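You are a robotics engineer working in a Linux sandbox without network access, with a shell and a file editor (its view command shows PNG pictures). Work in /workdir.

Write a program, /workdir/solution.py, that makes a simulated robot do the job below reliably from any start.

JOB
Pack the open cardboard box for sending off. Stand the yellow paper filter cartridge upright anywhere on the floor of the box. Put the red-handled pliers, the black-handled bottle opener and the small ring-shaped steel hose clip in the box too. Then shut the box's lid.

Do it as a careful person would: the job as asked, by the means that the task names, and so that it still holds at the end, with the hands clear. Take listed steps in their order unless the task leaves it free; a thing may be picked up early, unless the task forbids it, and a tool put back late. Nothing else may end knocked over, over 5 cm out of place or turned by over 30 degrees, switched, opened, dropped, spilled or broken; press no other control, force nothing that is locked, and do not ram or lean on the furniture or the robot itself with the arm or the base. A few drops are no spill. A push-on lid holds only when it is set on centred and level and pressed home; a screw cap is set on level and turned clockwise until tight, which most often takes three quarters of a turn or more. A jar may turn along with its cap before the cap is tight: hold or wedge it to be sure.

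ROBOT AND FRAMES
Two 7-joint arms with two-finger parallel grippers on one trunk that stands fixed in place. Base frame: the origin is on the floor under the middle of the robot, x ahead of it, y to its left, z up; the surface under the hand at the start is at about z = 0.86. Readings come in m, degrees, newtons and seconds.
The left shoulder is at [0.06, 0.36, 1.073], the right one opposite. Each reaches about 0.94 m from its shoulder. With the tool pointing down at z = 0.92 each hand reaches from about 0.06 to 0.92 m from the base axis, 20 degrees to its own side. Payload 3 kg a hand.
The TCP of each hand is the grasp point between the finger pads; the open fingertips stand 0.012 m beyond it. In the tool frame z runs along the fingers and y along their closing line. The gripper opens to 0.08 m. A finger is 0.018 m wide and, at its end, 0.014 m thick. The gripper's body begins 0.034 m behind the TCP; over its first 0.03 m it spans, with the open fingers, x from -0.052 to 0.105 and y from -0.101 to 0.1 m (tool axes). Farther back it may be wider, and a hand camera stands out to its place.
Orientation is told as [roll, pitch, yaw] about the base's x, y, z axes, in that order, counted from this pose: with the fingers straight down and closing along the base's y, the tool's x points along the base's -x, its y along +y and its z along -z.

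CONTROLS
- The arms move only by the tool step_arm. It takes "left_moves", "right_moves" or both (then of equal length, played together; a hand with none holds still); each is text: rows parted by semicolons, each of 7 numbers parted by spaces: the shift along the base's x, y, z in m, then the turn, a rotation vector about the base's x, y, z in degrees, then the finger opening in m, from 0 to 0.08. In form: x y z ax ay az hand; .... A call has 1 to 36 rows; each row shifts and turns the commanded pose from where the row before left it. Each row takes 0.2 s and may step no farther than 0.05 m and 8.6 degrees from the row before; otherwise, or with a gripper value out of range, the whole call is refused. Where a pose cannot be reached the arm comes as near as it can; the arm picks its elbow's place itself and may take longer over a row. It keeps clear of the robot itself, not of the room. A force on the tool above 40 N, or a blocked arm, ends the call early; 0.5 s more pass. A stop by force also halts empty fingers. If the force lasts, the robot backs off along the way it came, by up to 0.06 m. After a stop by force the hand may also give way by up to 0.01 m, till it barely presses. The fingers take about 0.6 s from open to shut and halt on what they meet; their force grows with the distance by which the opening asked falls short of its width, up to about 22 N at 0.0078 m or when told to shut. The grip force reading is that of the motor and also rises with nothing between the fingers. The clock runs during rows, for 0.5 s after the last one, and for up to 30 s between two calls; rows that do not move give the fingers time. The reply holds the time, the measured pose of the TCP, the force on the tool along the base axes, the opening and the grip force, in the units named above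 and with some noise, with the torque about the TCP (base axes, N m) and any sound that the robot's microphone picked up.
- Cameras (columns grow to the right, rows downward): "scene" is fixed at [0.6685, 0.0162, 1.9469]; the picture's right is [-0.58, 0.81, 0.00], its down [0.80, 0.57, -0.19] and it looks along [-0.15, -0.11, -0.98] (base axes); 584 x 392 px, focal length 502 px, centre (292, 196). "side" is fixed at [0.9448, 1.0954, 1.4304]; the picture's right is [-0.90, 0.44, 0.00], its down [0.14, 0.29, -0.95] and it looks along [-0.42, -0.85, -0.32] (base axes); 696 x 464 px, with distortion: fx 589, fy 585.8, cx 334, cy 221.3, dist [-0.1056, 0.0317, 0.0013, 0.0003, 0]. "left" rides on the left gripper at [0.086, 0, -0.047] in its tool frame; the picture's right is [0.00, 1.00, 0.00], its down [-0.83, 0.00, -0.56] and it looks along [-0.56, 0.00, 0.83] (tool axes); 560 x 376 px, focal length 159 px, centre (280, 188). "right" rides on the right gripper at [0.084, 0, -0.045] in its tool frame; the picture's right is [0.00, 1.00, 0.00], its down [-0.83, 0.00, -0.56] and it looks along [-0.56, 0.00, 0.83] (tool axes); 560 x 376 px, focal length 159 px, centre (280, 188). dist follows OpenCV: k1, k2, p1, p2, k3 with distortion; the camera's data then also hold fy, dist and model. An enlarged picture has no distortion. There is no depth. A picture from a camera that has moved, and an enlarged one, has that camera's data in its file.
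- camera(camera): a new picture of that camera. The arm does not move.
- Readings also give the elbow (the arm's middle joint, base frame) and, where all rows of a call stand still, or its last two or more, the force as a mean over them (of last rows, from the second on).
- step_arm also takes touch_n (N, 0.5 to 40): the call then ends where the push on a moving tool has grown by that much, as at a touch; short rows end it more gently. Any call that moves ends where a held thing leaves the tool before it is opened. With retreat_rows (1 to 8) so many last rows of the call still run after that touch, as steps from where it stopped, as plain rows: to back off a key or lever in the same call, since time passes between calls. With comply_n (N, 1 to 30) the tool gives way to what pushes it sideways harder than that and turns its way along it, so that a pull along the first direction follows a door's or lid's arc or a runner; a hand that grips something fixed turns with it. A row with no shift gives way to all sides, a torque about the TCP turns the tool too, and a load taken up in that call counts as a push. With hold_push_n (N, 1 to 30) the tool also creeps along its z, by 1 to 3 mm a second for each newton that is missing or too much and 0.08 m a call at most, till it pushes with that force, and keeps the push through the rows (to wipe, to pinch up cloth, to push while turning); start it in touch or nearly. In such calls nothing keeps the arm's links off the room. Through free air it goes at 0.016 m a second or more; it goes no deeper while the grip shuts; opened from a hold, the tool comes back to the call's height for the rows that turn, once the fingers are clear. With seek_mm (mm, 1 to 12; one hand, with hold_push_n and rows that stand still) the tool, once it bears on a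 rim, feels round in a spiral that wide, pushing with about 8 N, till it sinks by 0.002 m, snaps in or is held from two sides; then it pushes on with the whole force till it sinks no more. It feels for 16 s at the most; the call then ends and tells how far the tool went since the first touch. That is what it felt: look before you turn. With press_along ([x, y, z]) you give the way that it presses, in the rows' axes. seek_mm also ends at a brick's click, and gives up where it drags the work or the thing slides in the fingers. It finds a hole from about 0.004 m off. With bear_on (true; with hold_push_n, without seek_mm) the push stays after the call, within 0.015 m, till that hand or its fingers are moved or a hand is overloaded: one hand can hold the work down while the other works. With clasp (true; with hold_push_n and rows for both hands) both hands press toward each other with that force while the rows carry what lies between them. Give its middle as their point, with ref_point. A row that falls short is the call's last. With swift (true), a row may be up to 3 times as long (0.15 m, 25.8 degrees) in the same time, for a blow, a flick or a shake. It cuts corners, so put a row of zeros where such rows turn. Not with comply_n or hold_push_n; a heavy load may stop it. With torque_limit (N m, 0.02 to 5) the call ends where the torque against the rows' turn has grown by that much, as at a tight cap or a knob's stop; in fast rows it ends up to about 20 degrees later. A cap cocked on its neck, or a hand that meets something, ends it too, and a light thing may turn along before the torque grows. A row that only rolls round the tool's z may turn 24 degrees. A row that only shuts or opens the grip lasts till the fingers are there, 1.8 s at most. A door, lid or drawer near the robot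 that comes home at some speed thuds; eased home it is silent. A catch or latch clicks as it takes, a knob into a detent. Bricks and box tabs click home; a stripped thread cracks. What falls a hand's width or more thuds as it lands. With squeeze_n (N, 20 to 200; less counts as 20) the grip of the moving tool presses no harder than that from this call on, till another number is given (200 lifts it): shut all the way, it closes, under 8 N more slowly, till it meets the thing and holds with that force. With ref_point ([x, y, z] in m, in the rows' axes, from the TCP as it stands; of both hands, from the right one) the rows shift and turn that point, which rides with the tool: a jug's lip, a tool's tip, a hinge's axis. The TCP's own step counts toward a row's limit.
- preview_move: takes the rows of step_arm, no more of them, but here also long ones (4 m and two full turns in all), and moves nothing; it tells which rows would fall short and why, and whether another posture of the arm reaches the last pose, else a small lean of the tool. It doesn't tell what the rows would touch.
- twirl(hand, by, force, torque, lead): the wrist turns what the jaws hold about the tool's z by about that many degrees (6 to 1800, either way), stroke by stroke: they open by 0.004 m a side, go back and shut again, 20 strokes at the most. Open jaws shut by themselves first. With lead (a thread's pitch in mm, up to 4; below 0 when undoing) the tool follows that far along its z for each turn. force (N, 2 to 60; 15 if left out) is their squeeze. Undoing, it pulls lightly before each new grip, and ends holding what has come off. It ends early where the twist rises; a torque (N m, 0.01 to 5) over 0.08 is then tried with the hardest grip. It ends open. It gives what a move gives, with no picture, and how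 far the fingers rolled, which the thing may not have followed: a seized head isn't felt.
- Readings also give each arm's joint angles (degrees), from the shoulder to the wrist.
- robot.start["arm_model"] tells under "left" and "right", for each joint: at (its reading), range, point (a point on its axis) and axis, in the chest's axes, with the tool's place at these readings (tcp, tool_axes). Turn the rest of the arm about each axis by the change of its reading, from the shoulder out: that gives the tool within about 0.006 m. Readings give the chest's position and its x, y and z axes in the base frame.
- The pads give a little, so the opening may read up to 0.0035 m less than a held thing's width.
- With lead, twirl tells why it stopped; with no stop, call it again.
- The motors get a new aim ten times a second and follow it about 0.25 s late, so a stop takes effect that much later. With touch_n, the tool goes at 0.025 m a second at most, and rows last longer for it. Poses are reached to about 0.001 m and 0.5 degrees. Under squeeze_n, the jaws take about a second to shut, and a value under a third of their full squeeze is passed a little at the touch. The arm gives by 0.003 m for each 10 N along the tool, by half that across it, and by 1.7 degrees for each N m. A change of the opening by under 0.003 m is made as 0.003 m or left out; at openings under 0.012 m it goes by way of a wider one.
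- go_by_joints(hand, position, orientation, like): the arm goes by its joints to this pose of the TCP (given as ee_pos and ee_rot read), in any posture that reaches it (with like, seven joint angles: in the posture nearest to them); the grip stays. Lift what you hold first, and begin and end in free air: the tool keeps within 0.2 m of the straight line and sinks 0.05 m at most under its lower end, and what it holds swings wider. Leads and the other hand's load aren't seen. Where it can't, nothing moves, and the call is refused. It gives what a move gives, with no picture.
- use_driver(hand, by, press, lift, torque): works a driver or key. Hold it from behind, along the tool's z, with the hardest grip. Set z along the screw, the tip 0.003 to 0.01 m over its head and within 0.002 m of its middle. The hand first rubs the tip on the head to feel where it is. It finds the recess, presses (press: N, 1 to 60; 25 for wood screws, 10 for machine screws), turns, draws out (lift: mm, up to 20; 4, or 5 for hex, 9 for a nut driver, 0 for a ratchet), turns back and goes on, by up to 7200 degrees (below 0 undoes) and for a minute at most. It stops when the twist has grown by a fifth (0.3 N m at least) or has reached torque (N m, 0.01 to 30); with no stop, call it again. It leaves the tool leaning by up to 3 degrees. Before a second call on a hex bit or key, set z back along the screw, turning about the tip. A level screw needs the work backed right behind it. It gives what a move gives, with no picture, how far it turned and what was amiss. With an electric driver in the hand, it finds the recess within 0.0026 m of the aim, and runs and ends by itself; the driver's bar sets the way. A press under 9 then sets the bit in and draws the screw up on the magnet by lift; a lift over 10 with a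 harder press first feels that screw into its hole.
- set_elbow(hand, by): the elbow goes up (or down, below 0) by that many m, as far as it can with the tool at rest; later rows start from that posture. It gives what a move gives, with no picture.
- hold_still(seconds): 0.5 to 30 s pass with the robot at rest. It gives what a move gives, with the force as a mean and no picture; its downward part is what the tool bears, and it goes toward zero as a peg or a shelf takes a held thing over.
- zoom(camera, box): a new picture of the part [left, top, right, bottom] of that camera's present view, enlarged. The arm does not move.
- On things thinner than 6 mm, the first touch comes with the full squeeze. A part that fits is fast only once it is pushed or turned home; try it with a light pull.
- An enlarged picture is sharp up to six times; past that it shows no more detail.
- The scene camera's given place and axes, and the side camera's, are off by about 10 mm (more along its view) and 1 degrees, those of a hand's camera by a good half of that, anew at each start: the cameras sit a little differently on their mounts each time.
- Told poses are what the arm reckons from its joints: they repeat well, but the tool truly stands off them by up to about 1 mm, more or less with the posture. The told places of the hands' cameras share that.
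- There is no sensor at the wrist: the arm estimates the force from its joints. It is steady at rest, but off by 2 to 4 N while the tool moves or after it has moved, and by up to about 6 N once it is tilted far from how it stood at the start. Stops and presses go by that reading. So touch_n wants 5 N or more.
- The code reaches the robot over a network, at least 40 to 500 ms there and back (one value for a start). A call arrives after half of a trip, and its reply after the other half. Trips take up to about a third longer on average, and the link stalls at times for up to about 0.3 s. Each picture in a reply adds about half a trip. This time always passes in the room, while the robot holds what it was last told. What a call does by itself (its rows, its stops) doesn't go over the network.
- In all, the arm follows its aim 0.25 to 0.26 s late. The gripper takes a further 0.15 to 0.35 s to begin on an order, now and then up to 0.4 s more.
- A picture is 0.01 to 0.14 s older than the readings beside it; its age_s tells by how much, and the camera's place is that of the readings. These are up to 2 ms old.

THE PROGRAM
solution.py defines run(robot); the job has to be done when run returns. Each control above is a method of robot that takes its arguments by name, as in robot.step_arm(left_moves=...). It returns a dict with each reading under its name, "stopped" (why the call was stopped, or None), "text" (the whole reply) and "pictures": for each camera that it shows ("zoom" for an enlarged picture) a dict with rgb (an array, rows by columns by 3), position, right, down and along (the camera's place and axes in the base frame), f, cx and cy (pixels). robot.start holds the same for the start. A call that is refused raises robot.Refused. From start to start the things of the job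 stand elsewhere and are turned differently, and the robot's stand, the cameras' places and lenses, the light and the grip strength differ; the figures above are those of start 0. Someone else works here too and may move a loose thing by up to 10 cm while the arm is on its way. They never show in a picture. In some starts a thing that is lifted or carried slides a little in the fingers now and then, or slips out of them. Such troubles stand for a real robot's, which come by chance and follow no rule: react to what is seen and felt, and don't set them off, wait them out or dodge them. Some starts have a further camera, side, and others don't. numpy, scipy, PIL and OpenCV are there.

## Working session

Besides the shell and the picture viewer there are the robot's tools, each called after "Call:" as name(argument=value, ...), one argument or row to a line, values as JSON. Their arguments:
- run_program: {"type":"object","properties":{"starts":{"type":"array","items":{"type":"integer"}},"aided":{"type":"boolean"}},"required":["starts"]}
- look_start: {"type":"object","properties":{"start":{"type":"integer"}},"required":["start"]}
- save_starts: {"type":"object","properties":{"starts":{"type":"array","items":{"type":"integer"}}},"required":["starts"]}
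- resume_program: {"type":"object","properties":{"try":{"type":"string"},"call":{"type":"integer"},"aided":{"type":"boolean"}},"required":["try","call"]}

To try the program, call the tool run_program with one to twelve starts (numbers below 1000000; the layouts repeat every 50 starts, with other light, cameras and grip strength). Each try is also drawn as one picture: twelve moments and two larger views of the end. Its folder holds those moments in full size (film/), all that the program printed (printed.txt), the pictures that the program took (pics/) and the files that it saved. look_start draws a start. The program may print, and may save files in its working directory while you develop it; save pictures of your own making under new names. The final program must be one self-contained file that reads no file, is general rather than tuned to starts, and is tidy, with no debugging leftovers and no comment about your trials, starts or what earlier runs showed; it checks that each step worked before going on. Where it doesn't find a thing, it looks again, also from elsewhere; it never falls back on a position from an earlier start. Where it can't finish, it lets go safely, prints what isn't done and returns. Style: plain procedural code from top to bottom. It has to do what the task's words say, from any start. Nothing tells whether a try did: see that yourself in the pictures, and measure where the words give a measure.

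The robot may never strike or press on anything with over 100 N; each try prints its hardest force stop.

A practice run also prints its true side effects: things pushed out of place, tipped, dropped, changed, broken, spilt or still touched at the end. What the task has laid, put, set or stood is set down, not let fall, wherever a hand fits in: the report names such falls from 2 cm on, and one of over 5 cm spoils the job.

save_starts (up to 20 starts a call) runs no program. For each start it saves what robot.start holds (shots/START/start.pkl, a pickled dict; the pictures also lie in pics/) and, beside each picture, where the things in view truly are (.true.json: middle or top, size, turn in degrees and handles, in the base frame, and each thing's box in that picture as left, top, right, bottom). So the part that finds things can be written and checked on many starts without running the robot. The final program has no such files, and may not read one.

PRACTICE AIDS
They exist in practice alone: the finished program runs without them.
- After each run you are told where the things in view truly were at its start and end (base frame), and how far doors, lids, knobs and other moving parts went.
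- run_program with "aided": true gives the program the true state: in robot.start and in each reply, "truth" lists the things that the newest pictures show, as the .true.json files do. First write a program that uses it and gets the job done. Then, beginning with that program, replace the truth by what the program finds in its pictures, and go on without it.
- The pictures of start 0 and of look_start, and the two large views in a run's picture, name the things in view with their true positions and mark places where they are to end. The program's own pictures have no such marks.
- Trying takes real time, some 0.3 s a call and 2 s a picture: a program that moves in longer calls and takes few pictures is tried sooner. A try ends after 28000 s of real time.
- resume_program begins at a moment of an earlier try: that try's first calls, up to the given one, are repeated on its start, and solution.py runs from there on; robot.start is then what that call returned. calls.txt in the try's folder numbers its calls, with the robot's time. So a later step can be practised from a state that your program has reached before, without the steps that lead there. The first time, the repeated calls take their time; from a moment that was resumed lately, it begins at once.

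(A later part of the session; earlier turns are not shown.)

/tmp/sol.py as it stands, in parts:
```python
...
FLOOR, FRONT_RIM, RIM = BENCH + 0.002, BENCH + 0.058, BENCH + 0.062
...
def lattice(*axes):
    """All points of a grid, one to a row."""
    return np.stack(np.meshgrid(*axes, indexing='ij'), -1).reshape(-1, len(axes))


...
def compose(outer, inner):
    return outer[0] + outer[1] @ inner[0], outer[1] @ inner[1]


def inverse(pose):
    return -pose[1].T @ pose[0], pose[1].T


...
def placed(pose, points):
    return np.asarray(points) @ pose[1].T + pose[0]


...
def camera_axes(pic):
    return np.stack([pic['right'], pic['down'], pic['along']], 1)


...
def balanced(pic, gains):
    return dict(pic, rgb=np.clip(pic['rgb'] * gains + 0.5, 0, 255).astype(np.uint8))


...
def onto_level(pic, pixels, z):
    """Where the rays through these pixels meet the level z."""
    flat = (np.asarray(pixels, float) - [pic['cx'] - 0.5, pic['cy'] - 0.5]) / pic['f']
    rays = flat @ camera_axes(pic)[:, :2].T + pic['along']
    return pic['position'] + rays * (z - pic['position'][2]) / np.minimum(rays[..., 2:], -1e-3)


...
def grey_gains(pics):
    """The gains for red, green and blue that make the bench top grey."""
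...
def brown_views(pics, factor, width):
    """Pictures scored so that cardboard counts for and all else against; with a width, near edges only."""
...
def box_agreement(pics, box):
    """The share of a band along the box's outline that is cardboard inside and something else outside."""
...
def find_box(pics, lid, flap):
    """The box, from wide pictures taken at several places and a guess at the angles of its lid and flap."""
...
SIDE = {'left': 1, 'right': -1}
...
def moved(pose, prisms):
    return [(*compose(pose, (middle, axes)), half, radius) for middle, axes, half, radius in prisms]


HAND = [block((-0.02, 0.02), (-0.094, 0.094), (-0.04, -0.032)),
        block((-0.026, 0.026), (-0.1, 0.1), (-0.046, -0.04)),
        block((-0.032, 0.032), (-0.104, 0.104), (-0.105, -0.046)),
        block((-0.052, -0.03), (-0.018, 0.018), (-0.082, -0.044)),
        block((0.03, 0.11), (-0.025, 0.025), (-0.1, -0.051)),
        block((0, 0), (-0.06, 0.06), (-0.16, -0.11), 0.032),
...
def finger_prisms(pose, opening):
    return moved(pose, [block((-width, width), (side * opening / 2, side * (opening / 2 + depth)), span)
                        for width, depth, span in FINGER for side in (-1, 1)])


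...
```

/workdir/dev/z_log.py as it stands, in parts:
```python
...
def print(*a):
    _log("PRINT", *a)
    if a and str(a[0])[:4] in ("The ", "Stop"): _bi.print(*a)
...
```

Call:
run_program(
  starts=[30,31,32,33,34,35,36,37,38,39],
)

```text
start 30: the program ran to its end; ended at 561 s after 321 calls; force stops 0; side effects: pliers was let fall 2 cm into its place; picture: runs/026_start30/film.png
truly, at the start (base frame, m): new filter element middle [0.548, 0.107, 0.885], turned -166.0 degrees; cardboard box top [0.55, -0.3, 0.862], turned 36.0 degrees; pliers middle [0.658, 0.268, 0.868], turned -168.0 degrees; bottle opener middle [0.579, 0.483, 0.872], turned -46.0 degrees; hose clip middle [0.455, -0.003, 0.866], turned -31.0 degrees; cardboard box lid middle [0.481, -0.206, 0.977], turned to 130.1 degrees (shut 0.0, open 170.0); cardboard box tuck flap middle [0.457, -0.176, 1.048], turned to 59.0 degrees (shut 0.0, open 100.0); cardboard box front flap middle [0.593, -0.359, 0.89], turned to 0.0 degrees (shut 0.0, open 88.0); cardboard box middle [0.55, -0.3, 0.891], turned 36.0 degrees; breaker bar middle [0.775, 0.146, 0.867], turned 89.0 degrees; long extension bar middle [0.785, 0.154, 0.866], turned -174.0 degrees; medium extension bar middle [0.795, 0.175, 0.866], turned 163.0 degrees; ratchet middle [0.804, 0.169, 0.871], turned -89.0 degrees; short extension bar middle [0.793, 0.093, 0.867], turned 4.0 degrees; socket tin middle [0.798, 0.15, 0.869], turned -90.0 degrees; 5 mm socket middle [0.81, 0.104, 0.873], turned -110.0 degrees
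truly, at the end (base frame, m): new filter element middle [0.487, -0.318, 0.887], turned 54.0 degrees; pliers middle [0.551, -0.303, 0.87], turned -114.0 degrees; bottle opener middle [0.6, -0.297, 0.878], turned -120.0 degrees; hose clip middle [0.566, -0.269, 0.878], turned 179.0 degrees; cardboard box lid middle [0.549, -0.299, 0.924], turned to -0.0 degrees (shut 0.0, open 170.0); cardboard box tuck flap middle [0.586, -0.353, 0.905], turned to 100.0 degrees (shut 0.0, open 100.0)
truly, parts that move: cardboard box lid turns from 0 (shut) to 170 (open) degrees: 130.1 at the start, -0 to 130.2 on the way, -0 at the end; cardboard box tuck flap turns from 0 (shut) to 100 (open) degrees: 59 at the start, 59 to 100 on the way, 100 at the end; cardboard box front flap turns from 0 (shut) to 88 (open) degrees: 0 at the start, 0 to 0 on the way, -0 at the end; ratchet drive square turns from 0 (shut) to 360 (open) degrees: -0 at the start, -0 to -0 on the way, -0 at the end; breaker bar head turns from 0 (shut) to 90 (open) degrees: -0 at the start, -0 to -0 on the way, -0 at the end; bit ratchet drive socket turns from 0 (shut) to 360 (open) degrees: 0 at the start, 0 to 0 on the way, 0 at the end
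The box is packed and shut.

start 31: the program ran to its end; ended at 496 s after 266 calls; force stops 0; side effects: none; picture: runs/026_start31/film.png
truly, at the start (base frame, m): new filter element middle [0.517, 0.191, 0.885], turned -73.0 degrees; cardboard box top [0.531, -0.299, 0.862], turned 163.0 degrees; pliers middle [0.611, 0.474, 0.868], turned -72.0 degrees; bottle opener middle [0.664, 0.129, 0.872], turned -60.0 degrees; hose clip middle [0.554, 0.306, 0.866], turned 69.0 degrees; cardboard box lid middle [0.496, -0.41, 0.977], turned to 130.1 degrees (shut 0.0, open 170.0); cardboard box tuck flap middle [0.487, -0.447, 1.048], turned to 59.0 degrees (shut 0.0, open 100.0); cardboard box front flap middle [0.553, -0.229, 0.89], turned to 0.0 degrees (shut 0.0, open 88.0); cardboard box middle [0.531, -0.299, 0.891], turned 163.0 degrees; breaker bar middle [0.775, 0.146, 0.867], turned 89.0 degrees; long extension bar middle [0.785, 0.154, 0.866], turned -174.0 degrees; medium extension bar middle [0.795, 0.175, 0.866], turned 163.0 degrees; ratchet middle [0.804, 0.17, 0.871], turned -89.0 degrees; socket tin middle [0.798, 0.15, 0.869], turned -90.0 degrees; 11 mm socket middle [0.821, 0.186, 0.873], turned -55.0 degrees; 12 mm socket middle [0.821, 0.203, 0.873], turned -65.0 degrees
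truly, at the end (base frame, m): new filter element middle [0.584, -0.341, 0.887], turned -123.0 degrees; cardboard box top [0.531, -0.299, 0.862], turned 163.0 degrees; pliers middle [0.533, -0.298, 0.87], turned 14.0 degrees; bottle opener middle [0.503, -0.259, 0.876], turned 4.0 degrees; hose clip middle [0.505, -0.297, 0.882], turned 12.0 degrees; cardboard box lid middle [0.53, -0.301, 0.924], turned to -0.0 degrees (shut 0.0, open 170.0)
truly, parts that move: cardboard box lid turns from 0 (shut) to 170 (open) degrees: 130.1 at the start, -0 to 130.2 on the way, -0 at the end; cardboard box tuck flap turns from 0 (shut) to 100 (open) degrees: 59 at the start, 59 to 100 on the way, 100 at the end; cardboard box front flap turns from 0 (shut) to 88 (open) degrees: 0 at the start, 0 to 0 on the way, -0 at the end; ratchet drive square turns from 0 (shut) to 360 (open) degrees: -0 at the start, -0 to -0 on the way, -0 at the end; breaker bar head turns from 0 (shut) to 90 (open) degrees: -0 at the start, -0 to -0 on the way, -0 at the end; bit ratchet drive socket turns from 0 (shut) to 360 (open) degrees: 0 at the start, 0 to 0 on the way, 0 at the end
The box is packed and shut.

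start 32: the program ran to its end; ended at 508 s after 303 calls; force stops 0; side effects: none; picture: runs/026_start32/film.png
truly, at the start (base frame, m): new filter element middle [0.631, 0.081, 0.885], turned -177.0 degrees; cardboard box top [0.642, -0.294, 0.862], turned -2.0 degrees; pliers middle [0.443, 0.0, 0.868], turned 58.0 degrees; bottle opener middle [0.555, 0.195, 0.872], turned -129.0 degrees; hose clip middle [0.584, -0.073, 0.866], turned 169.0 degrees; cardboard box lid middle [0.647, -0.178, 0.977], turned to 130.1 degrees (shut 0.0, open 170.0); cardboard box tuck flap middle [0.646, -0.139, 1.048], turned to 59.0 degrees (shut 0.0, open 100.0); breaker bar middle [0.725, 0.096, 0.867], turned 89.0 degrees; breaker bar head middle [0.726, 0.161, 0.866], turned to -0.0 degrees (shut 0.0, open 90.0); long extension bar middle [0.735, 0.104, 0.866], turned -174.0 degrees; cardboard box front flap middle [0.639, -0.367, 0.89], turned to 0.0 degrees (shut 0.0, open 88.0); medium extension bar middle [0.745, 0.125, 0.866], turned 163.0 degrees; ratchet middle [0.754, 0.119, 0.871], turned -89.0 degrees; ratchet reversing dial middle [0.761, 0.074, 0.875], turned to 25.0 degrees (shut -25.0, open 25.0); socket tin middle [0.748, 0.1, 0.869], turned -90.0 degrees; short extension bar middle [0.743, 0.043, 0.867], turned 4.0 degrees
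truly, at the end (base frame, m): new filter element middle [0.703, -0.273, 0.887], turned -3.0 degrees; pliers middle [0.634, -0.308, 0.87], turned -32.0 degrees; bottle opener middle [0.598, -0.323, 0.875], turned -24.0 degrees; hose clip middle [0.623, -0.296, 0.883], turned -65.0 degrees; cardboard box lid middle [0.642, -0.292, 0.924], turned to -0.0 degrees (shut 0.0, open 170.0)
truly, parts that move: cardboard box lid turns from 0 (shut) to 170 (open) degrees: 130.1 at the start, -0 to 130.2 on the way, -0 at the end; cardboard box tuck flap turns from 0 (shut) to 100 (open) degrees: 59 at the start, 59 to 100 on the way, 100 at the end; breaker bar head turns from 0 (shut) to 90 (open) degrees: -0 at the start, -0 to -0 on the way, -0 at the end; cardboard box front flap turns from 0 (shut) to 88 (open) degrees: 0 at the start, 0 to 0 on the way, -0 at the end; ratchet reversing dial turns from -25 (shut) to 25 (open) degrees: 25 at the start, 25 to 25 on the way, 25 at the end; ratchet drive square turns from 0 (shut) to 360 (open) degrees: -0 at the start, -0 to -0 on the way, -0 at the end; bit ratchet drive socket turns from 0 (shut) to 360 (open) degrees: 0 at the start, 0 to 0 on the way, 0 at the end
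the opener slipped out of the fingers
the opener slipped out of the fingers
the opener slipped out of the fingers
the opener slipped out of the fingers
The box is packed and shut.

start 33: the program ran to its end; ended at 407 s after 251 calls; force stops 0; side effects: none; picture: runs/026_start33/film.png
truly, at the start (base frame, m): new filter element middle [0.613, 0.094, 0.885], turned -12.0 degrees; cardboard box top [0.474, -0.214, 0.862], turned -93.0 degrees; pliers middle [0.565, 0.392, 0.868], turned -94.0 degrees; bottle opener middle [0.445, 0.356, 0.872], turned -67.0 degrees; hose clip middle [0.497, 0.036, 0.866], turned 170.0 degrees; cardboard box lid middle [0.59, -0.219, 0.977], turned to 130.1 degrees (shut 0.0, open 170.0); cardboard box tuck flap middle [0.629, -0.219, 1.048], turned to 59.0 degrees (shut 0.0, open 100.0); parts tray middle [0.7, 0.385, 0.87], turned -94.0 degrees; breaker bar head middle [0.726, 0.161, 0.866], turned to -0.0 degrees (shut 0.0, open 90.0); cardboard box middle [0.474, -0.214, 0.891], turned -93.0 degrees; 13 mm socket middle [0.77, 0.17, 0.873], turned -82.0 degrees; 12 mm socket middle [0.771, 0.152, 0.873], turned -65.0 degrees; 11 mm socket middle [0.771, 0.136, 0.873], turned -55.0 degrees; medium extension bar middle [0.745, 0.125, 0.866], turned 163.0 degrees; long extension bar middle [0.735, 0.104, 0.866], turned -174.0 degrees; cardboard box front flap middle [0.401, -0.211, 0.89], turned to 0.0 degrees (shut 0.0, open 88.0)
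truly, at the end (base frame, m): new filter element middle [0.49, -0.277, 0.887], turned -98.0 degrees; cardboard box top [0.474, -0.214, 0.862], turned -93.0 degrees; pliers middle [0.46, -0.211, 0.87], turned -123.0 degrees; bottle opener middle [0.449, -0.166, 0.875], turned -112.0 degrees; hose clip middle [0.495, -0.186, 0.88], turned 95.0 degrees; cardboard box lid middle [0.476, -0.214, 0.924], turned to -0.0 degrees (shut 0.0, open 170.0)
truly, parts that move: cardboard box lid turns from 0 (shut) to 170 (open) degrees: 130.1 at the start, -0 to 130.2 on the way, -0 at the end; cardboard box tuck flap turns from 0 (shut) to 100 (open) degrees: 59 at the start, 59 to 100 on the way, 100 at the end; breaker bar head turns from 0 (shut) to 90 (open) degrees: -0 at the start, -0 to -0 on the way, -0 at the end; cardboard box front flap turns from 0 (shut) to 88 (open) degrees: 0 at the start, 0 to 0 on the way, 0 at the end; ratchet reversing dial turns from -25 (shut) to 25 (open) degrees: 25 at the start, 25 to 25 on the way, 25 at the end; ratchet drive square turns from 0 (shut) to 360 (open) degrees: -0 at the start, -0 to -0 on the way, -0 at the end; bit ratchet drive socket turns from 0 (shut) to 360 (open) degrees: 0 at the start, 0 to 0 on the way, 0 at the end
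the filter slipped out of the fingers
The box is packed and shut.

start 34: the program ran to its end; ended at 332 s after 224 calls; force stops 0; side effects: none; picture: runs/026_start34/film.png
truly, at the start (base frame, m): new filter element middle [0.549, -0.009, 0.885], turned 170.0 degrees; cardboard box top [0.569, -0.21, 0.862], turned -83.0 degrees; pliers middle [0.462, 0.376, 0.868], turned -52.0 degrees; bottle opener middle [0.583, 0.304, 0.872], turned -105.0 degrees; hose clip middle [0.471, 0.166, 0.866], turned -123.0 degrees; cardboard box lid middle [0.684, -0.197, 0.977], turned to 130.1 degrees (shut 0.0, open 170.0); cardboard box tuck flap middle [0.723, -0.19, 1.048], turned to 59.0 degrees (shut 0.0, open 100.0); cardboard box front flap middle [0.496, -0.219, 0.89], turned to 0.0 degrees (shut 0.0, open 88.0); cardboard box middle [0.569, -0.21, 0.891], turned -83.0 degrees; long extension bar middle [0.735, 0.104, 0.866], turned -174.0 degrees; 13 mm socket middle [0.77, 0.17, 0.873], turned -82.0 degrees; medium extension bar middle [0.745, 0.125, 0.866], turned 163.0 degrees; breaker bar middle [0.725, 0.096, 0.867], turned 89.0 degrees; ratchet middle [0.754, 0.119, 0.871], turned -89.0 degrees; 12 mm socket middle [0.771, 0.152, 0.873], turned -65.0 degrees; 11 mm socket middle [0.771, 0.136, 0.873], turned -55.0 degrees
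truly, at the end (base frame, m): new filter element middle [0.596, -0.266, 0.887], turned 92.0 degrees; pliers middle [0.555, -0.206, 0.87], turned -114.0 degrees; bottle opener middle [0.534, -0.175, 0.875], turned -105.0 degrees; hose clip middle [0.584, -0.179, 0.882], turned 122.0 degrees; cardboard box lid middle [0.571, -0.21, 0.924], turned to -0.0 degrees (shut 0.0, open 170.0)
truly, parts that move: cardboard box lid turns from 0 (shut) to 170 (open) degrees: 130.1 at the start, -0 to 130.2 on the way, -0 at the end; cardboard box tuck flap turns from 0 (shut) to 100 (open) degrees: 59 at the start, 59 to 100 on the way, 100 at the end; cardboard box front flap turns from 0 (shut) to 88 (open) degrees: 0 at the start, 0 to 0 on the way, 0 at the end; socket tin lid turns from 0 (shut) to 129 (open) degrees: 129 at the start, 129 to 129 on the way, 129 at the end; ratchet drive square turns from 0 (shut) to 360 (open) degrees: -0 at the start, -0 to -0 on the way, -0 at the end; breaker bar head turns from 0 (shut) to 90 (open) degrees: -0 at the start, -0 to -0 on the way, -0 at the end; ratchet reversing dial turns from -25 (shut) to 25 (open) degrees: 25 at the start, 25 to 25 on the way, 25 at the end; bit ratchet drive socket turns from 0 (shut) to 360 (open) degrees: 0 at the start, 0 to 0 on the way, 0 at the end
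The box is packed and shut.

start 35: the program ran to its end; ended at 538 s after 278 calls; force stops 0; side effects: none; picture: runs/026_start35/film.png
truly, at the start (base frame, m): new filter element middle [0.622, 0.223, 0.885], turned 100.0 degrees; cardboard box top [0.59, -0.156, 0.862], turned -48.0 degrees; pliers middle [0.483, 0.509, 0.868], turned -92.0 degrees; bottle opener middle [0.648, 0.395, 0.872], turned -101.0 degrees; hose clip middle [0.674, 0.091, 0.866], turned 167.0 degrees; cardboard box lid middle [0.677, -0.078, 0.977], turned to 130.1 degrees (shut 0.0, open 170.0); cardboard box tuck flap middle [0.704, -0.051, 1.048], turned to 59.0 degrees (shut 0.0, open 100.0); cardboard box front flap middle [0.535, -0.205, 0.89], turned to 0.0 degrees (shut 0.0, open 88.0); cardboard box middle [0.59, -0.156, 0.891], turned -48.0 degrees; parts tray middle [0.75, 0.435, 0.87], turned -94.0 degrees
truly, at the end (base frame, m): new filter element middle [0.649, -0.19, 0.887], turned 83.0 degrees; cardboard box top [0.59, -0.156, 0.862], turned -48.0 degrees; pliers middle [0.574, -0.162, 0.87], turned -80.0 degrees; bottle opener middle [0.545, -0.146, 0.872], turned -69.0 degrees; hose clip middle [0.567, -0.135, 0.879], turned -90.0 degrees; cardboard box lid middle [0.591, -0.155, 0.924], turned to -0.0 degrees (shut 0.0, open 170.0)
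truly, parts that move: cardboard box lid turns from 0 (shut) to 170 (open) degrees: 130.1 at the start, -0 to 130.2 on the way, -0 at the end; cardboard box tuck flap turns from 0 (shut) to 100 (open) degrees: 59 at the start, 59 to 100 on the way, 100 at the end; cardboard box front flap turns from 0 (shut) to 88 (open) degrees: 0 at the start, 0 to 0 on the way, -0 at the end; ratchet drive square turns from 0 (shut) to 360 (open) degrees: -0 at the start, -0 to -0 on the way, -0 at the end; breaker bar head turns from 0 (shut) to 90 (open) degrees: -0 at the start, -0 to -0 on the way, -0 at the end; bit ratchet drive socket turns from 0 (shut) to 360 (open) degrees: 0 at the start, 0 to 0 on the way, 0 at the end
the opener slipped out of the fingers
the opener slipped out of the fingers
The box is packed and shut.

start 36: the program ran to its end; ended at 607 s after 348 calls; force stops 0; side effects: none; picture: runs/026_start36/film.png
truly, at the start (base frame, m): new filter element middle [0.683, -0.039, 0.885], turned -87.0 degrees; cardboard box top [0.598, -0.333, 0.862], turned 177.0 degrees; pliers middle [0.506, 0.414, 0.868], turned 74.0 degrees; bottle opener middle [0.607, 0.143, 0.872], turned 105.0 degrees; hose clip middle [0.503, -0.175, 0.866], turned 0.0 degrees; cardboard box lid middle [0.592, -0.449, 0.977], turned to 130.1 degrees (shut 0.0, open 170.0); cardboard box tuck flap middle [0.592, -0.488, 1.048], turned to 59.0 degrees (shut 0.0, open 100.0); cardboard box middle [0.598, -0.333, 0.891], turned 177.0 degrees; cardboard box front flap middle [0.602, -0.26, 0.89], turned to 0.0 degrees (shut 0.0, open 88.0)
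truly, at the end (base frame, m): new filter element middle [0.533, -0.353, 0.887], turned 148.0 degrees; cardboard box top [0.597, -0.334, 0.862], turned 178.0 degrees; pliers middle [0.601, -0.321, 0.87], turned 147.0 degrees; bottle opener middle [0.639, -0.309, 0.876], turned 155.0 degrees; hose clip middle [0.621, -0.359, 0.881], turned -15.0 degrees; cardboard box lid middle [0.597, -0.336, 0.924], turned to -0.0 degrees (shut 0.0, open 170.0)
truly, parts that move: cardboard box lid turns from 0 (shut) to 170 (open) degrees: 130.1 at the start, -0 to 130.2 on the way, -0 at the end; cardboard box tuck flap turns from 0 (shut) to 100 (open) degrees: 59 at the start, 59 to 100 on the way, 100 at the end; cardboard box front flap turns from 0 (shut) to 88 (open) degrees: 0 at the start, 0 to 0 on the way, 0 at the end; breaker bar head turns from 0 (shut) to 90 (open) degrees: -0 at the start, -0 to -0 on the way, -0 at the end; ratchet drive square turns from 0 (shut) to 360 (open) degrees: -0 at the start, -0 to -0 on the way, -0 at the end; ratchet reversing dial turns from -25 (shut) to 25 (open) degrees: 25 at the start, 25 to 25 on the way, 25 at the end; bit ratchet drive socket turns from 0 (shut) to 360 (open) degrees: 0 at the start, 0 to 0 on the way, 0 at the end
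the filter slipped out of the fingers
the filter slipped out of the fingers
the pliers slipped out of the fingers
the pliers slipped out of the fingers
The box is packed and shut.

start 37: the program ran to its end; ended at 477 s after 312 calls; force stops 0; side effects: none; picture: runs/026_start37/film.png
truly, at the start (base frame, m): new filter element middle [0.601, 0.258, 0.885], turned 60.0 degrees; cardboard box top [0.742, -0.184, 0.862], turned 92.0 degrees; pliers middle [0.622, 0.429, 0.868], turned 99.0 degrees; bottle opener middle [0.565, 0.101, 0.872], turned -136.0 degrees; hose clip middle [0.536, -0.03, 0.866], turned 144.0 degrees; cardboard box lid middle [0.626, -0.189, 0.977], turned to 130.1 degrees (shut 0.0, open 170.0); cardboard box tuck flap middle [0.587, -0.192, 1.048], turned to 59.0 degrees (shut 0.0, open 100.0)
truly, at the end (base frame, m): new filter element middle [0.719, -0.249, 0.887], turned -116.0 degrees; cardboard box top [0.742, -0.184, 0.862], turned 92.0 degrees; pliers middle [0.745, -0.183, 0.87], turned -55.0 degrees; bottle opener middle [0.769, -0.138, 0.876], turned -66.0 degrees; hose clip middle [0.739, -0.162, 0.883], turned 21.0 degrees; cardboard box lid middle [0.74, -0.184, 0.924], turned to -0.0 degrees (shut 0.0, open 170.0)
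truly, parts that move: cardboard box lid turns from 0 (shut) to 170 (open) degrees: 130.1 at the start, -0 to 130.2 on the way, -0 at the end; cardboard box tuck flap turns from 0 (shut) to 100 (open) degrees: 59 at the start, 59 to 100 on the way, 100 at the end; breaker bar head turns from 0 (shut) to 90 (open) degrees: -0 at the start, -0 to -0 on the way, -0 at the end; ratchet drive square turns from 0 (shut) to 360 (open) degrees: -0 at the start, -0 to -0 on the way, -0 at the end; cardboard box front flap turns from 0 (shut) to 88 (open) degrees: 0 at the start, 0 to 0 on the way, 0 at the end; bit ratchet drive socket turns from 0 (shut) to 360 (open) degrees: 0 at the start, 0 to 0 on the way, 0 at the end
the opener slid in the fingers
the opener slipped out of the fingers
The box is packed and shut.

start 38: the program ran to its end; ended at 574 s after 286 calls; force stops 0; side effects: none; picture: runs/026_start38/film.png
truly, at the start (base frame, m): new filter element middle [0.531, 0.19, 0.885], turned -5.0 degrees; cardboard box top [0.488, -0.14, 0.862], turned -50.0 degrees; pliers middle [0.531, 0.423, 0.868], turned 94.0 degrees; bottle opener middle [0.632, 0.255, 0.872], turned -74.0 degrees; hose clip middle [0.504, 0.053, 0.866], turned 153.0 degrees; cardboard box lid middle [0.577, -0.065, 0.977], turned to 130.1 degrees (shut 0.0, open 170.0); cardboard box tuck flap middle [0.605, -0.038, 1.048], turned to 59.0 degrees (shut 0.0, open 100.0); cardboard box front flap middle [0.432, -0.188, 0.89], turned to 0.0 degrees (shut 0.0, open 88.0); cardboard box middle [0.488, -0.14, 0.891], turned -50.0 degrees; long extension bar middle [0.735, 0.154, 0.866], turned -174.0 degrees; breaker bar middle [0.725, 0.146, 0.867], turned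 89.0 degrees; medium extension bar middle [0.745, 0.175, 0.866], turned 163.0 degrees; ratchet middle [0.754, 0.169, 0.871], turned -89.0 degrees; 13 mm socket middle [0.77, 0.22, 0.873], turned -82.0 degrees; 12 mm socket middle [0.771, 0.202, 0.873], turned -65.0 degrees; 11 mm socket middle [0.771, 0.186, 0.873], turned -55.0 degrees
truly, at the end (base frame, m): new filter element middle [0.465, -0.08, 0.887], turned -66.0 degrees; cardboard box top [0.488, -0.14, 0.862], turned -50.0 degrees; pliers middle [0.485, -0.14, 0.87], turned 162.0 degrees; bottle opener middle [0.49, -0.19, 0.876], turned 152.0 degrees; hose clip middle [0.499, -0.165, 0.881], turned -70.0 degrees; cardboard box lid middle [0.489, -0.139, 0.924], turned to -0.0 degrees (shut 0.0, open 170.0)
truly, parts that move: cardboard box lid turns from 0 (shut) to 170 (open) degrees: 130.1 at the start, -0 to 130.3 on the way, -0 at the end; cardboard box tuck flap turns from 0 (shut) to 100 (open) degrees: 59 at the start, 59 to 100 on the way, 100 at the end; cardboard box front flap turns from 0 (shut) to 88 (open) degrees: 0 at the start, 0 to 0 on the way, 0 at the end; ratchet drive square turns from 0 (shut) to 360 (open) degrees: -0 at the start, -0 to -0 on the way, -0 at the end; breaker bar head turns from 0 (shut) to 90 (open) degrees: -0 at the start, -0 to -0 on the way, -0 at the end; ratchet reversing dial turns from -25 (shut) to 25 (open) degrees: 25 at the start, 25 to 25 on the way, 25 at the end; bit ratchet drive socket turns from 0 (shut) to 360 (open) degrees: 0 at the start, 0 to 0 on the way, 0 at the end
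the filter slipped out of the fingers
the clip slipped out of the fingers
The box is packed and shut.

start 39: the program ran to its end; ended at 90 s after 58 calls; force stops 0; side effects: none; picture: runs/026_start39/film.png
truly, at the start (base frame, m): new filter element middle [0.549, -0.136, 0.885], turned 105.0 degrees; cardboard box top [0.596, -0.42, 0.862], turned -16.0 degrees; pliers middle [0.533, 0.243, 0.868], turned 121.0 degrees; bottle opener middle [0.675, -0.044, 0.872], turned 91.0 degrees; hose clip middle [0.518, -0.017, 0.866], turned 80.0 degrees; cardboard box lid middle [0.628, -0.308, 0.977], turned to 130.1 degrees (shut 0.0, open 170.0); cardboard box tuck flap middle [0.638, -0.271, 1.048], turned to 59.0 degrees (shut 0.0, open 100.0); cardboard box front flap middle [0.576, -0.49, 0.89], turned to 0.0 degrees (shut 0.0, open 88.0); cardboard box middle [0.596, -0.42, 0.891], turned -16.0 degrees
truly, at the end (base frame, m): new filter element middle [0.549, -0.136, 0.885], turned 105.0 degrees; cardboard box top [0.596, -0.42, 0.862], turned -16.0 degrees; pliers middle [0.533, 0.243, 0.868], turned 121.0 degrees; bottle opener middle [0.675, -0.044, 0.872], turned 91.0 degrees; hose clip middle [0.518, -0.017, 0.866], turned 80.0 degrees; cardboard box lid middle [0.628, -0.308, 0.977], turned to 130.1 degrees (shut 0.0, open 170.0); cardboard box front flap middle [0.576, -0.49, 0.89], turned to 0.0 degrees (shut 0.0, open 88.0); cardboard box tuck flap middle [0.638, -0.271, 1.048], turned to 59.0 degrees (shut 0.0, open 100.0); cardboard box middle [0.596, -0.42, 0.891], turned -16.0 degrees
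truly, parts that move: cardboard box lid turns from 0 (shut) to 170 (open) degrees: 130.1 at the start, 130.1 to 130.1 on the way, 130.1 at the end; cardboard box tuck flap turns from 0 (shut) to 100 (open) degrees: 59 at the start, 59 to 59 on the way, 59 at the end; cardboard box front flap turns from 0 (shut) to 88 (open) degrees: 0 at the start, 0 to 0 on the way, 0 at the end; breaker bar head turns from 0 (shut) to 90 (open) degrees: -0 at the start, -0 to -0 on the way, -0 at the end; ratchet drive square turns from 0 (shut) to 360 (open) degrees: -0 at the start, -0 to -0 on the way, -0 at the end
Stopped: the box is not as it was last seen. Not packed: filter, pliers, opener, clip. The lid is not shut.
```

```bash
cd /workdir && ls runs/026_start39/pics | grep png | tr '\n' ' '; tail -22 runs/026_start39/calls.txt | tr '\n' ';'; sed -n '/^def shrunk/,$p' src/c_finding.py; python3 - <<'EOF'
import cv2,glob,numpy as np
fs=sorted(glob.glob('/workdir/runs/026_start39/pics/*.png'),key=lambda f:int(f.split('/')[-1].split('_')[0]))
sel=[f for f in fs if 'zoom' not in f and '/000' not in f][-4:]+fs[-2:]
print(sel)
ims=[]
for f in sel:
    im=cv2.imread(f); s=min(520/im.shape[1],360/im.shape[0]); im=cv2.resize(im,None,fx=s,fy=s); c=np.zeros((360,520,3),np.uint8); c[:im.shape[0],:im.shape[1]]=im; ims.append(c)
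cv2.imwrite('/workdir/dev/m.png',np.vstack([np.hstack(ims[:3]),np.hstack(ims[3:])]))
EOF
```

```text
000_left.png 000_right.png 000_scene.png 000_side.png 007_left.png 008_zoom.png 009_zoom.png 010_zoom.png 011_zoom.png 014_left.png 015_zoom.png 016_zoom.png 017_zoom.png 018_zoom.png 022_left.png 023_zoom.png 024_zoom.png 025_zoom.png 026_zoom.png 034_right.png 035_zoom.png 036_zoom.png 037_zoom.png 038_zoom.png 041_right.png 042_zoom.png 043_zoom.png 044_zoom.png 045_zoom.png 049_right.png 050_zoom.png 051_zoom.png 052_zoom.png 053_zoom.png 061_zoom.png 066_zoom.png 37 36.8 s zoom;38 36.9 s zoom;39 37.1 s zoom;40 37.2 s zoom;41 37.5 s preview_move;42 41.7 s step_arm;43 41.8 s camera;44 41.9 s zoom;45 42.0 s zoom;46 42.2 s zoom;47 42.4 s zoom;48 68.4 s preview_move;49 72.2 s step_arm;50 72.4 s preview_move;51 80.3 s step_arm;52 82.1 s set_elbow;53 82.2 s zoom;54 82.4 s preview_move;55 87.2 s step_arm;56 89.4 s set_elbow;57 89.5 s zoom;58 90.3 s preview_move;def shrunk(pic, image, factor):
    """A smaller copy of an image of the picture, with the camera data to match."""
    small = cv2.resize(image, None, fx=factor, fy=factor, interpolation=cv2.INTER_AREA)
    return dict(pic, f=pic['f'] * factor, cx=pic['cx'] * factor, cy=pic['cy'] * factor), small


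def filter_pleats(pic, shape, at, yaw, lying):
    """Where the yellow pleats of a standing or lying filter show in the picture."""
    axis, side = (heading(yaw), Z) if lying else (Z, X)
    middle = at + Z * (FILTER_RADIUS if lying else FILTER_HEIGHT / 2)
    angles = np.linspace(0, 2 * np.pi, 24, endpoint=False)[:, None]
    ring = FILTER_RADIUS * (np.cos(angles) * side + np.sin(angles) * np.cross(axis, side))
    ends = [middle + sign * (FILTER_HEIGHT / 2 - 0.003) * axis for sign in (1, -1)]
    mask = np.zeros(shape, np.uint8)
    paint(mask, pic, np.vstack([end + 0.97 * ring for end in ends]))
    for end in ends:
        if (pic['position'] - end) @ (end - middle) > 0:
            paint(mask, pic, end + ring, 0)
    return mask > 0


def find_filter(pics, area, ground):
    """The filter, standing or lying, whose pleats best explain a patch of yellow within the area."""
    best = {'name': 'filter', 'score': 0.0}
    for pic in pics:
        gap = 0.003 * pic['f'] / (pic['position'][2] - ground)
        yellow = cv2.morphologyEx((yellowness(pic['rgb']) > 0.5).astype(np.uint8), cv2.MORPH_CLOSE, disc(gap))
        count, labels, stats, middles = cv2.connectedComponentsWithStats(yellow)
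        for k in range(1, count):
            spot = onto_level(pic, middles[k], ground + 0.025)
            size = pic['f'] / ((spot - pic['position']) @ pic['along'])
            if not (within(spot, area) and 1.2e-4 < stats[k, cv2.CC_STAT_AREA] / size ** 2 < 5e-3):
                continue
            left, top = np.maximum(middles[k] - 0.09 * size, 0).astype(int)
            patch = (labels == k)[top:top + int(0.18 * size), left:left + int(0.18 * size)].astype(np.float32)
            near, patch = shrunk(dict(pic, cx=pic['cx'] - left, cy=pic['cy'] - top), patch, min(1, 1500 / size))
            away = heading(bearing(spot - pic['position']))
            guesses = [(spot + 0.018 * away, 0, False)] + [(spot, yaw, True) for yaw in range(0, 180, 45)]
            for guess, yaw, lying in guesses:
                def misfit(place):
                    pleats = filter_pleats(near, patch.shape, np.append(place[:2], ground), place[2], lying)
                    shared = patch[pleats].sum()
                    return -shared / (patch.sum() + pleats.sum() - shared)

                (x, y, yaw), score = polish(misfit, [guess[0], guess[1], yaw], [0.005, 0.005, 15])
                if score > best['score']:
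                    best = {'name': 'filter', 'at': np.array([x, y, ground]), 'yaw': yaw * lying, 'lying': lying,
                            'score': score}
    return best


def within(point, area):
    return area[0] < point[0] < area[1] and area[2] < point[1] < area[3]


def around(point, reach):
    return point[0] - reach, point[0] + reach, point[1] - reach, point[1] + reach


# ---------------------------------------------------------------- finding the box

def card_slab(root, edge, root_x, edge_x):
    """Corners of a card between two lines that run along the box's x, with its half widths there."""
    normal = np.cross(X, edge - root) / np.linalg.norm(edge - root)
    return np.array([end + a * half * X + b * CARD / 2 * normal
                     for end, half in ((root, root_x), (edge, edge_x)) for a in (-1, 1) for b in (-1, 1)])


def box_outline(pic, shape, box):
    mask = np.zeros(shape, np.uint8)
    edge = lid_edge(box['lid'])
    flap = card_slab(edge, flap_edge(box['lid'], box['flap']), FLAP_ROOT_X, FLAP_EDGE_X)
    body = np.vstack([lattice([-BOX_X, BOX_X], [-BOX_BACK, BOX_BACK], [BENCH, RIM]),
                      lattice([-BOX_X, BOX_X], [BOX_FRONT], [BENCH, FRONT_RIM])])
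    for part in (body, card_slab(HINGE, edge, LID_X, LID_X), flap):
        paint(mask, pic, from_box(box, part))
    return mask


def brown_views(pics, factor, width):
    """Pictures scored so that cardboard counts for and all else against; with a width, near edges only."""
    views = []
    for pic in pics:
        small, brown = shrunk(pic, brownness(pic['rgb']), factor)
        seen = np.ones(brown.shape, np.uint8)
        for part in pic['blind']:
            paint(seen, small, part, 0)
        usual = blur(brown * seen, width) / (blur(seen, width) + 1e-6) if width else 0.4
        views.append((small, ((brown - usual) * seen).astype(np.float32)))
    return views


def outline_fit(views, box):
    return sum(score[box_outline(pic, score.shape, box) > 0].sum() for pic, score in views)


def fit_box(views, box, steps, rounds=400):
    """The box with the values named in steps changed so that its outline fits the views best."""
    def changed(values):
        trial = dict(box, **dict(zip(steps, values)))
        return dict(trial, lid=abs(trial['lid']), flap=FLAP_TUCKED - abs(FLAP_TUCKED - abs(trial['flap'])))

    values, score = polish(lambda trial: -outline_fit(views, changed(trial)), [box[key] for key in steps],
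                           list(steps.values()), rounds)
    return dict(changed(values), score=score)


def box_agreement(pics, box):
    """The share of a band along the box's outline that is cardboard inside and something else outside."""
    agree = []
    for pic, score in brown_views(pics, 0.5, 0):
        outline = box_outline(pic, score.shape, box)
        band = (cv2.morphologyEx(outline, cv2.MORPH_GRADIENT, disc(5)) > 0) & (score != 0)
        agree.append(((outline > 0) == (score > 0))[band])
    return np.concatenate(agree + [np.zeros(5)]).mean()


def find_box(pics, lid, flap):
    """The box, from wide pictures taken at several places and a guess at the angles of its lid and flap."""
    views = brown_views(pics, 0.4, 0)
    pic, score = max(views, key=lambda view: np.sum(view[1] > 0))
    count, _, stats, middles = cv2.connectedComponentsWithStats((score > 0).astype(np.uint8))
    spot = onto_level(pic, middles[1 + stats[1:, cv2.CC_STAT_AREA].argmax() if count > 1 else 0], RIM + 0.02)
    fits = []
    for yaw in range(0, 360, 30):
        x, y, _ = spot - 0.05 * heading(yaw + 90)
        box = {'x': x, 'y': y, 'yaw': yaw, 'lid': lid, 'flap': flap}
        fits.append(fit_box(views, box, {'x': 0.03, 'y': 0.03, 'yaw': 12, 'lid': 8}, 120))
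    return refine_box_and_lid(pics, best_match(fits))


def refine_box(pics, box, hinges=()):
    """The box with its place, and the angles of these hinges, measured anew."""
    steps = {'x': 0.001, 'y': 0.001, 'yaw': 0.5} | {hinge: {'lid': 1, 'flap': 3}[hinge] for hinge in hinges}
    for factor, width, scale in ((0.5, 0, 4), (1, 5, 1.5), (1, 2.5, 0.6)):
        box = fit_box(brown_views(pics, factor, width), box, {key: step * scale for key, step in steps.items()})
    return dict(box, score=box_agreement(pics, box))


def refine_box_and_lid(pics, box):
    """The box measured anew, with its flap, and its lid looked for at all angles."""
    views = brown_views(pics, 0.5, 0)
    trials = [dict(box, lid=lid) for lid in range(0, 170, 3)]
    return refine_box(pics, max(trials, key=lambda trial: outline_fit(views, trial)), ('lid', 'flap'))


# ---------------------------------------------------------------- finding free bench

SHARED_AREA, ROOM_CELL = (0.38, 0.8, -0.26, 0.4), 0.0015


def room_map(pics):
    """For each cell of the area that both arms reach, how far it is from anything but bare bench."""
    bare = joined_texture(pics, SHARED_AREA, ROOM_CELL)[1]
    bare[[0, -1]] = bare[:, [0, -1]] = False
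    return cv2.distanceTransform(bare.astype(np.uint8), cv2.DIST_L2, 5) * ROOM_CELL
['/workdir/runs/026_start39/pics/022_left.png', '/workdir/runs/026_start39/pics/034_right.png', '/workdir/runs/026_start39/pics/041_right.png', '/workdir/runs/026_start39/pics/049_right.png', '/workdir/runs/026_start39/pics/061_zoom.png', '/workdir/runs/026_start39/pics/066_zoom.png']
```

View /workdir/dev/m.png

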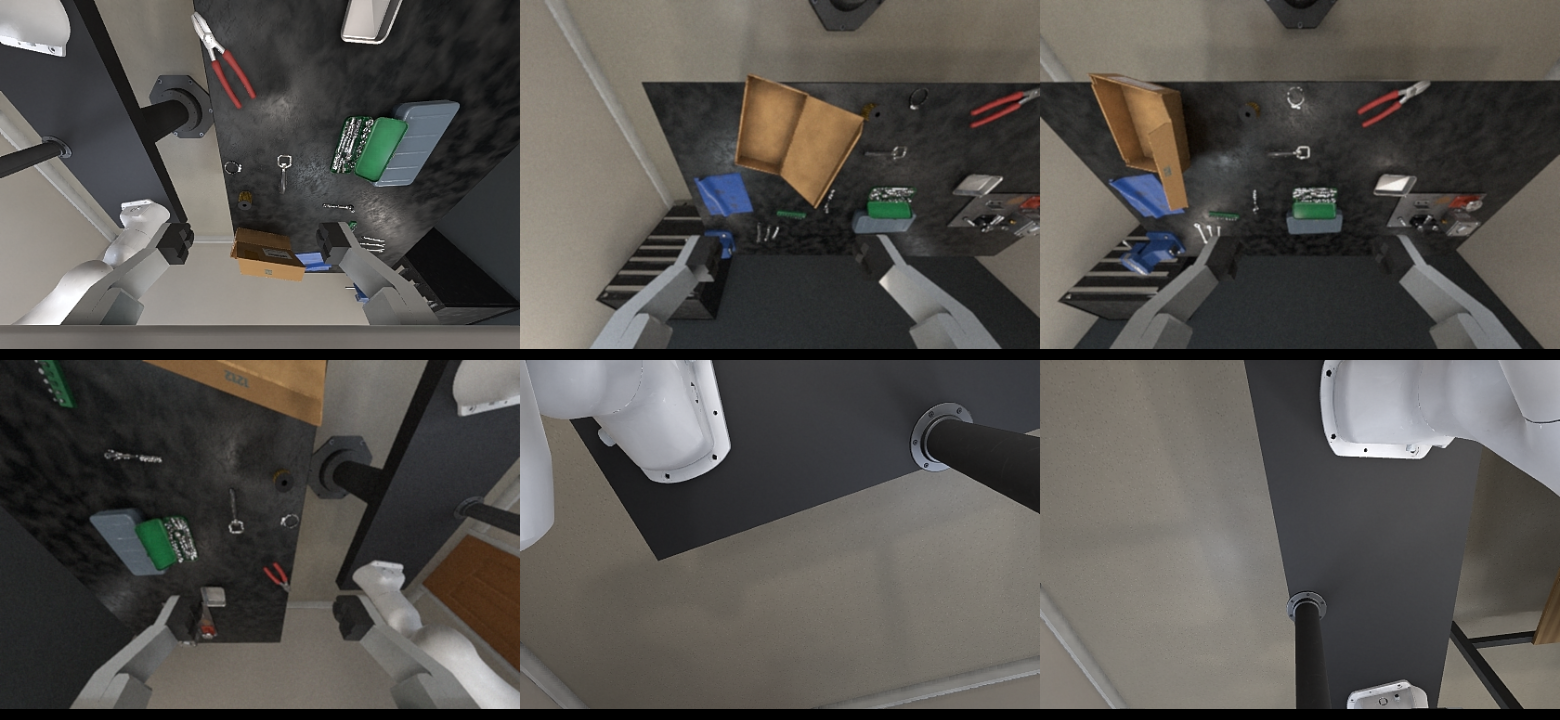

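```bash
cd /workdir && cat runs/026_start39/pics/049_right.json; cat > dev/t_door.py <<'EOF'
exec(open('/workdir/dev/load.py').read())
def wide(run):
    out=[]
    for f in sorted(glob.glob(f'/workdir/runs/{run}/pics/*.png'),key=lambda f:int(f.split('/')[-1].split('_')[0])):
        if '/000_' in f or 'zoom' in f: continue
        j=json.load(open(f[:-3]+'json')); hand=f.split('_')[-1][:-4]
        pic={k:np.array(v) if isinstance(v,list) else v for k,v in j.items()}
        pic.update(rgb=cv2.imread(f)[...,::-1].copy(),hand=hand,file=f)
        out.append(pic)
    return out
if __name__=='__main__':
    P=wide(sys.argv[1]); print(P[0].keys())
EOF
python3 dev/t_door.py 026_start39; cat start0/pics/000_right.json
```

```text
{"position": [0.6009, -0.2266, 1.2576], "right": [-1.0, 0.0003, 0.0025], "down": [0.0016, 0.8279, 0.5608], "along": [-0.0019, 0.5608, -0.8279], "f": 158.6, "cx": 280.0, "cy": 188.0, "age_s": 0.031}dict_keys(['position', 'right', 'down', 'along', 'f', 'cx', 'cy', 'age_s', 'rgb', 'hand', 'file'])
{"position": [0.5242, -0.3268, 1.2405], "right": [-0.0004, 1.0, -0.0004], "down": [0.8271, 0.0005, 0.562], "along": [0.562, -0.0, -0.8271], "f": 158.6, "cx": 280.0, "cy": 188.0, "age_s": 0.043}
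```

```bash
cd /workdir && cat > dev/t_door.py <<'EOF'
exec(open('/workdir/dev/load.py').read())
CAM=np.array([[0,1,0],[-.8271,0,-.562],[-.562,0,.8271]]).T
def wide(run,most=12):
    out=[]
    for f in sorted(glob.glob(f'/workdir/runs/{run}/pics/*.png'),key=lambda f:int(f.split('/')[-1].split('_')[0])):
        if '/000_' in f or 'zoom' in f: continue
        j=json.load(open(f[:-3]+'json')); hand=f.split('_')[-1][:-4]
        pic={k:np.array(v) if isinstance(v,list) else v for k,v in j.items()}
        if pic['position'][2]<1.15 or int(f.split('/')[-1].split('_')[0])>75: break
        pose=compose((pic['position'],camera_axes(pic)),inverse((np.array([.085,0,-.046]),CAM)))
        prisms=finger_prisms(pose,.08)+moved(pose,HAND[:3])
        blind=[placed((m,a),lattice(*[[-1,1]]*3)*(h+[r,r,0]+.003)) for m,a,h,r in prisms]
        pic.update(rgb=cv2.imread(f)[...,::-1].copy(),hand=hand,file=f,blind=blind)
        out.append(pic)
    V={h:[p for p in out if p['hand']==h] for h in SIDE}
    V={h:[balanced(p,grey_gains(V[h][:2])) for p in V[h]] for h in V}
    return V['right']+V['left'][1:]
if __name__=='__main__':
    P=wide(sys.argv[1]); print([p['file'].split('/')[-1] for p in P])
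    V=brown_views(P,.4,0); print([int(np.sum(s>0)) for _,s in V])
    pic,score=max(V,key=lambda v:np.sum(v[1]>0))
    n,_,st,mid=cv2.connectedComponentsWithStats((score>0).astype(np.uint8)); print(st[1:,4],[np.round(onto_level(pic,m,RIM+.02),2).tolist() for m in mid[1:]])
    t=time.time(); b=find_box(P,125.,60.); print({k:round(float(v),3) for k,v in b.items()},time.time()-t,[round(box_agreement([p],b),2) for p in P])
EOF
python3 dev/t_door.py 026_start39; ls runs | cut -c1-3 | sort | uniq -c | tr '\n' ' '
```

```text
['034_right.png', '041_right.png', '049_right.png', '014_left.png', '022_left.png']
[1938, 1354, 2469, 1335, 459]
[1120    6 1341    2] [[0.59, -0.29, 0.94], [0.56, -0.16, 0.94], [-0.19, 0.24, 0.94], [0.84, 0.48, 0.94]]
{'x': -0.157, 'y': 0.213, 'yaw': 59.063, 'lid': 109.106, 'flap': 47.96, 'score': 0.823} 3.958242177963257 [np.float64(0.0), np.float64(0.0), np.float64(0.82), np.float64(0.0), np.float64(0.0)]
      2 003       1 004       1 005       1 006       1 007       1 008       4 009       2 010       3 011      12 012       6 013       6 014       8 015       1 016      10 017       1 018       1 019       8 020       4 021       1 022       1 023      10 024      12 025      10 026 
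```

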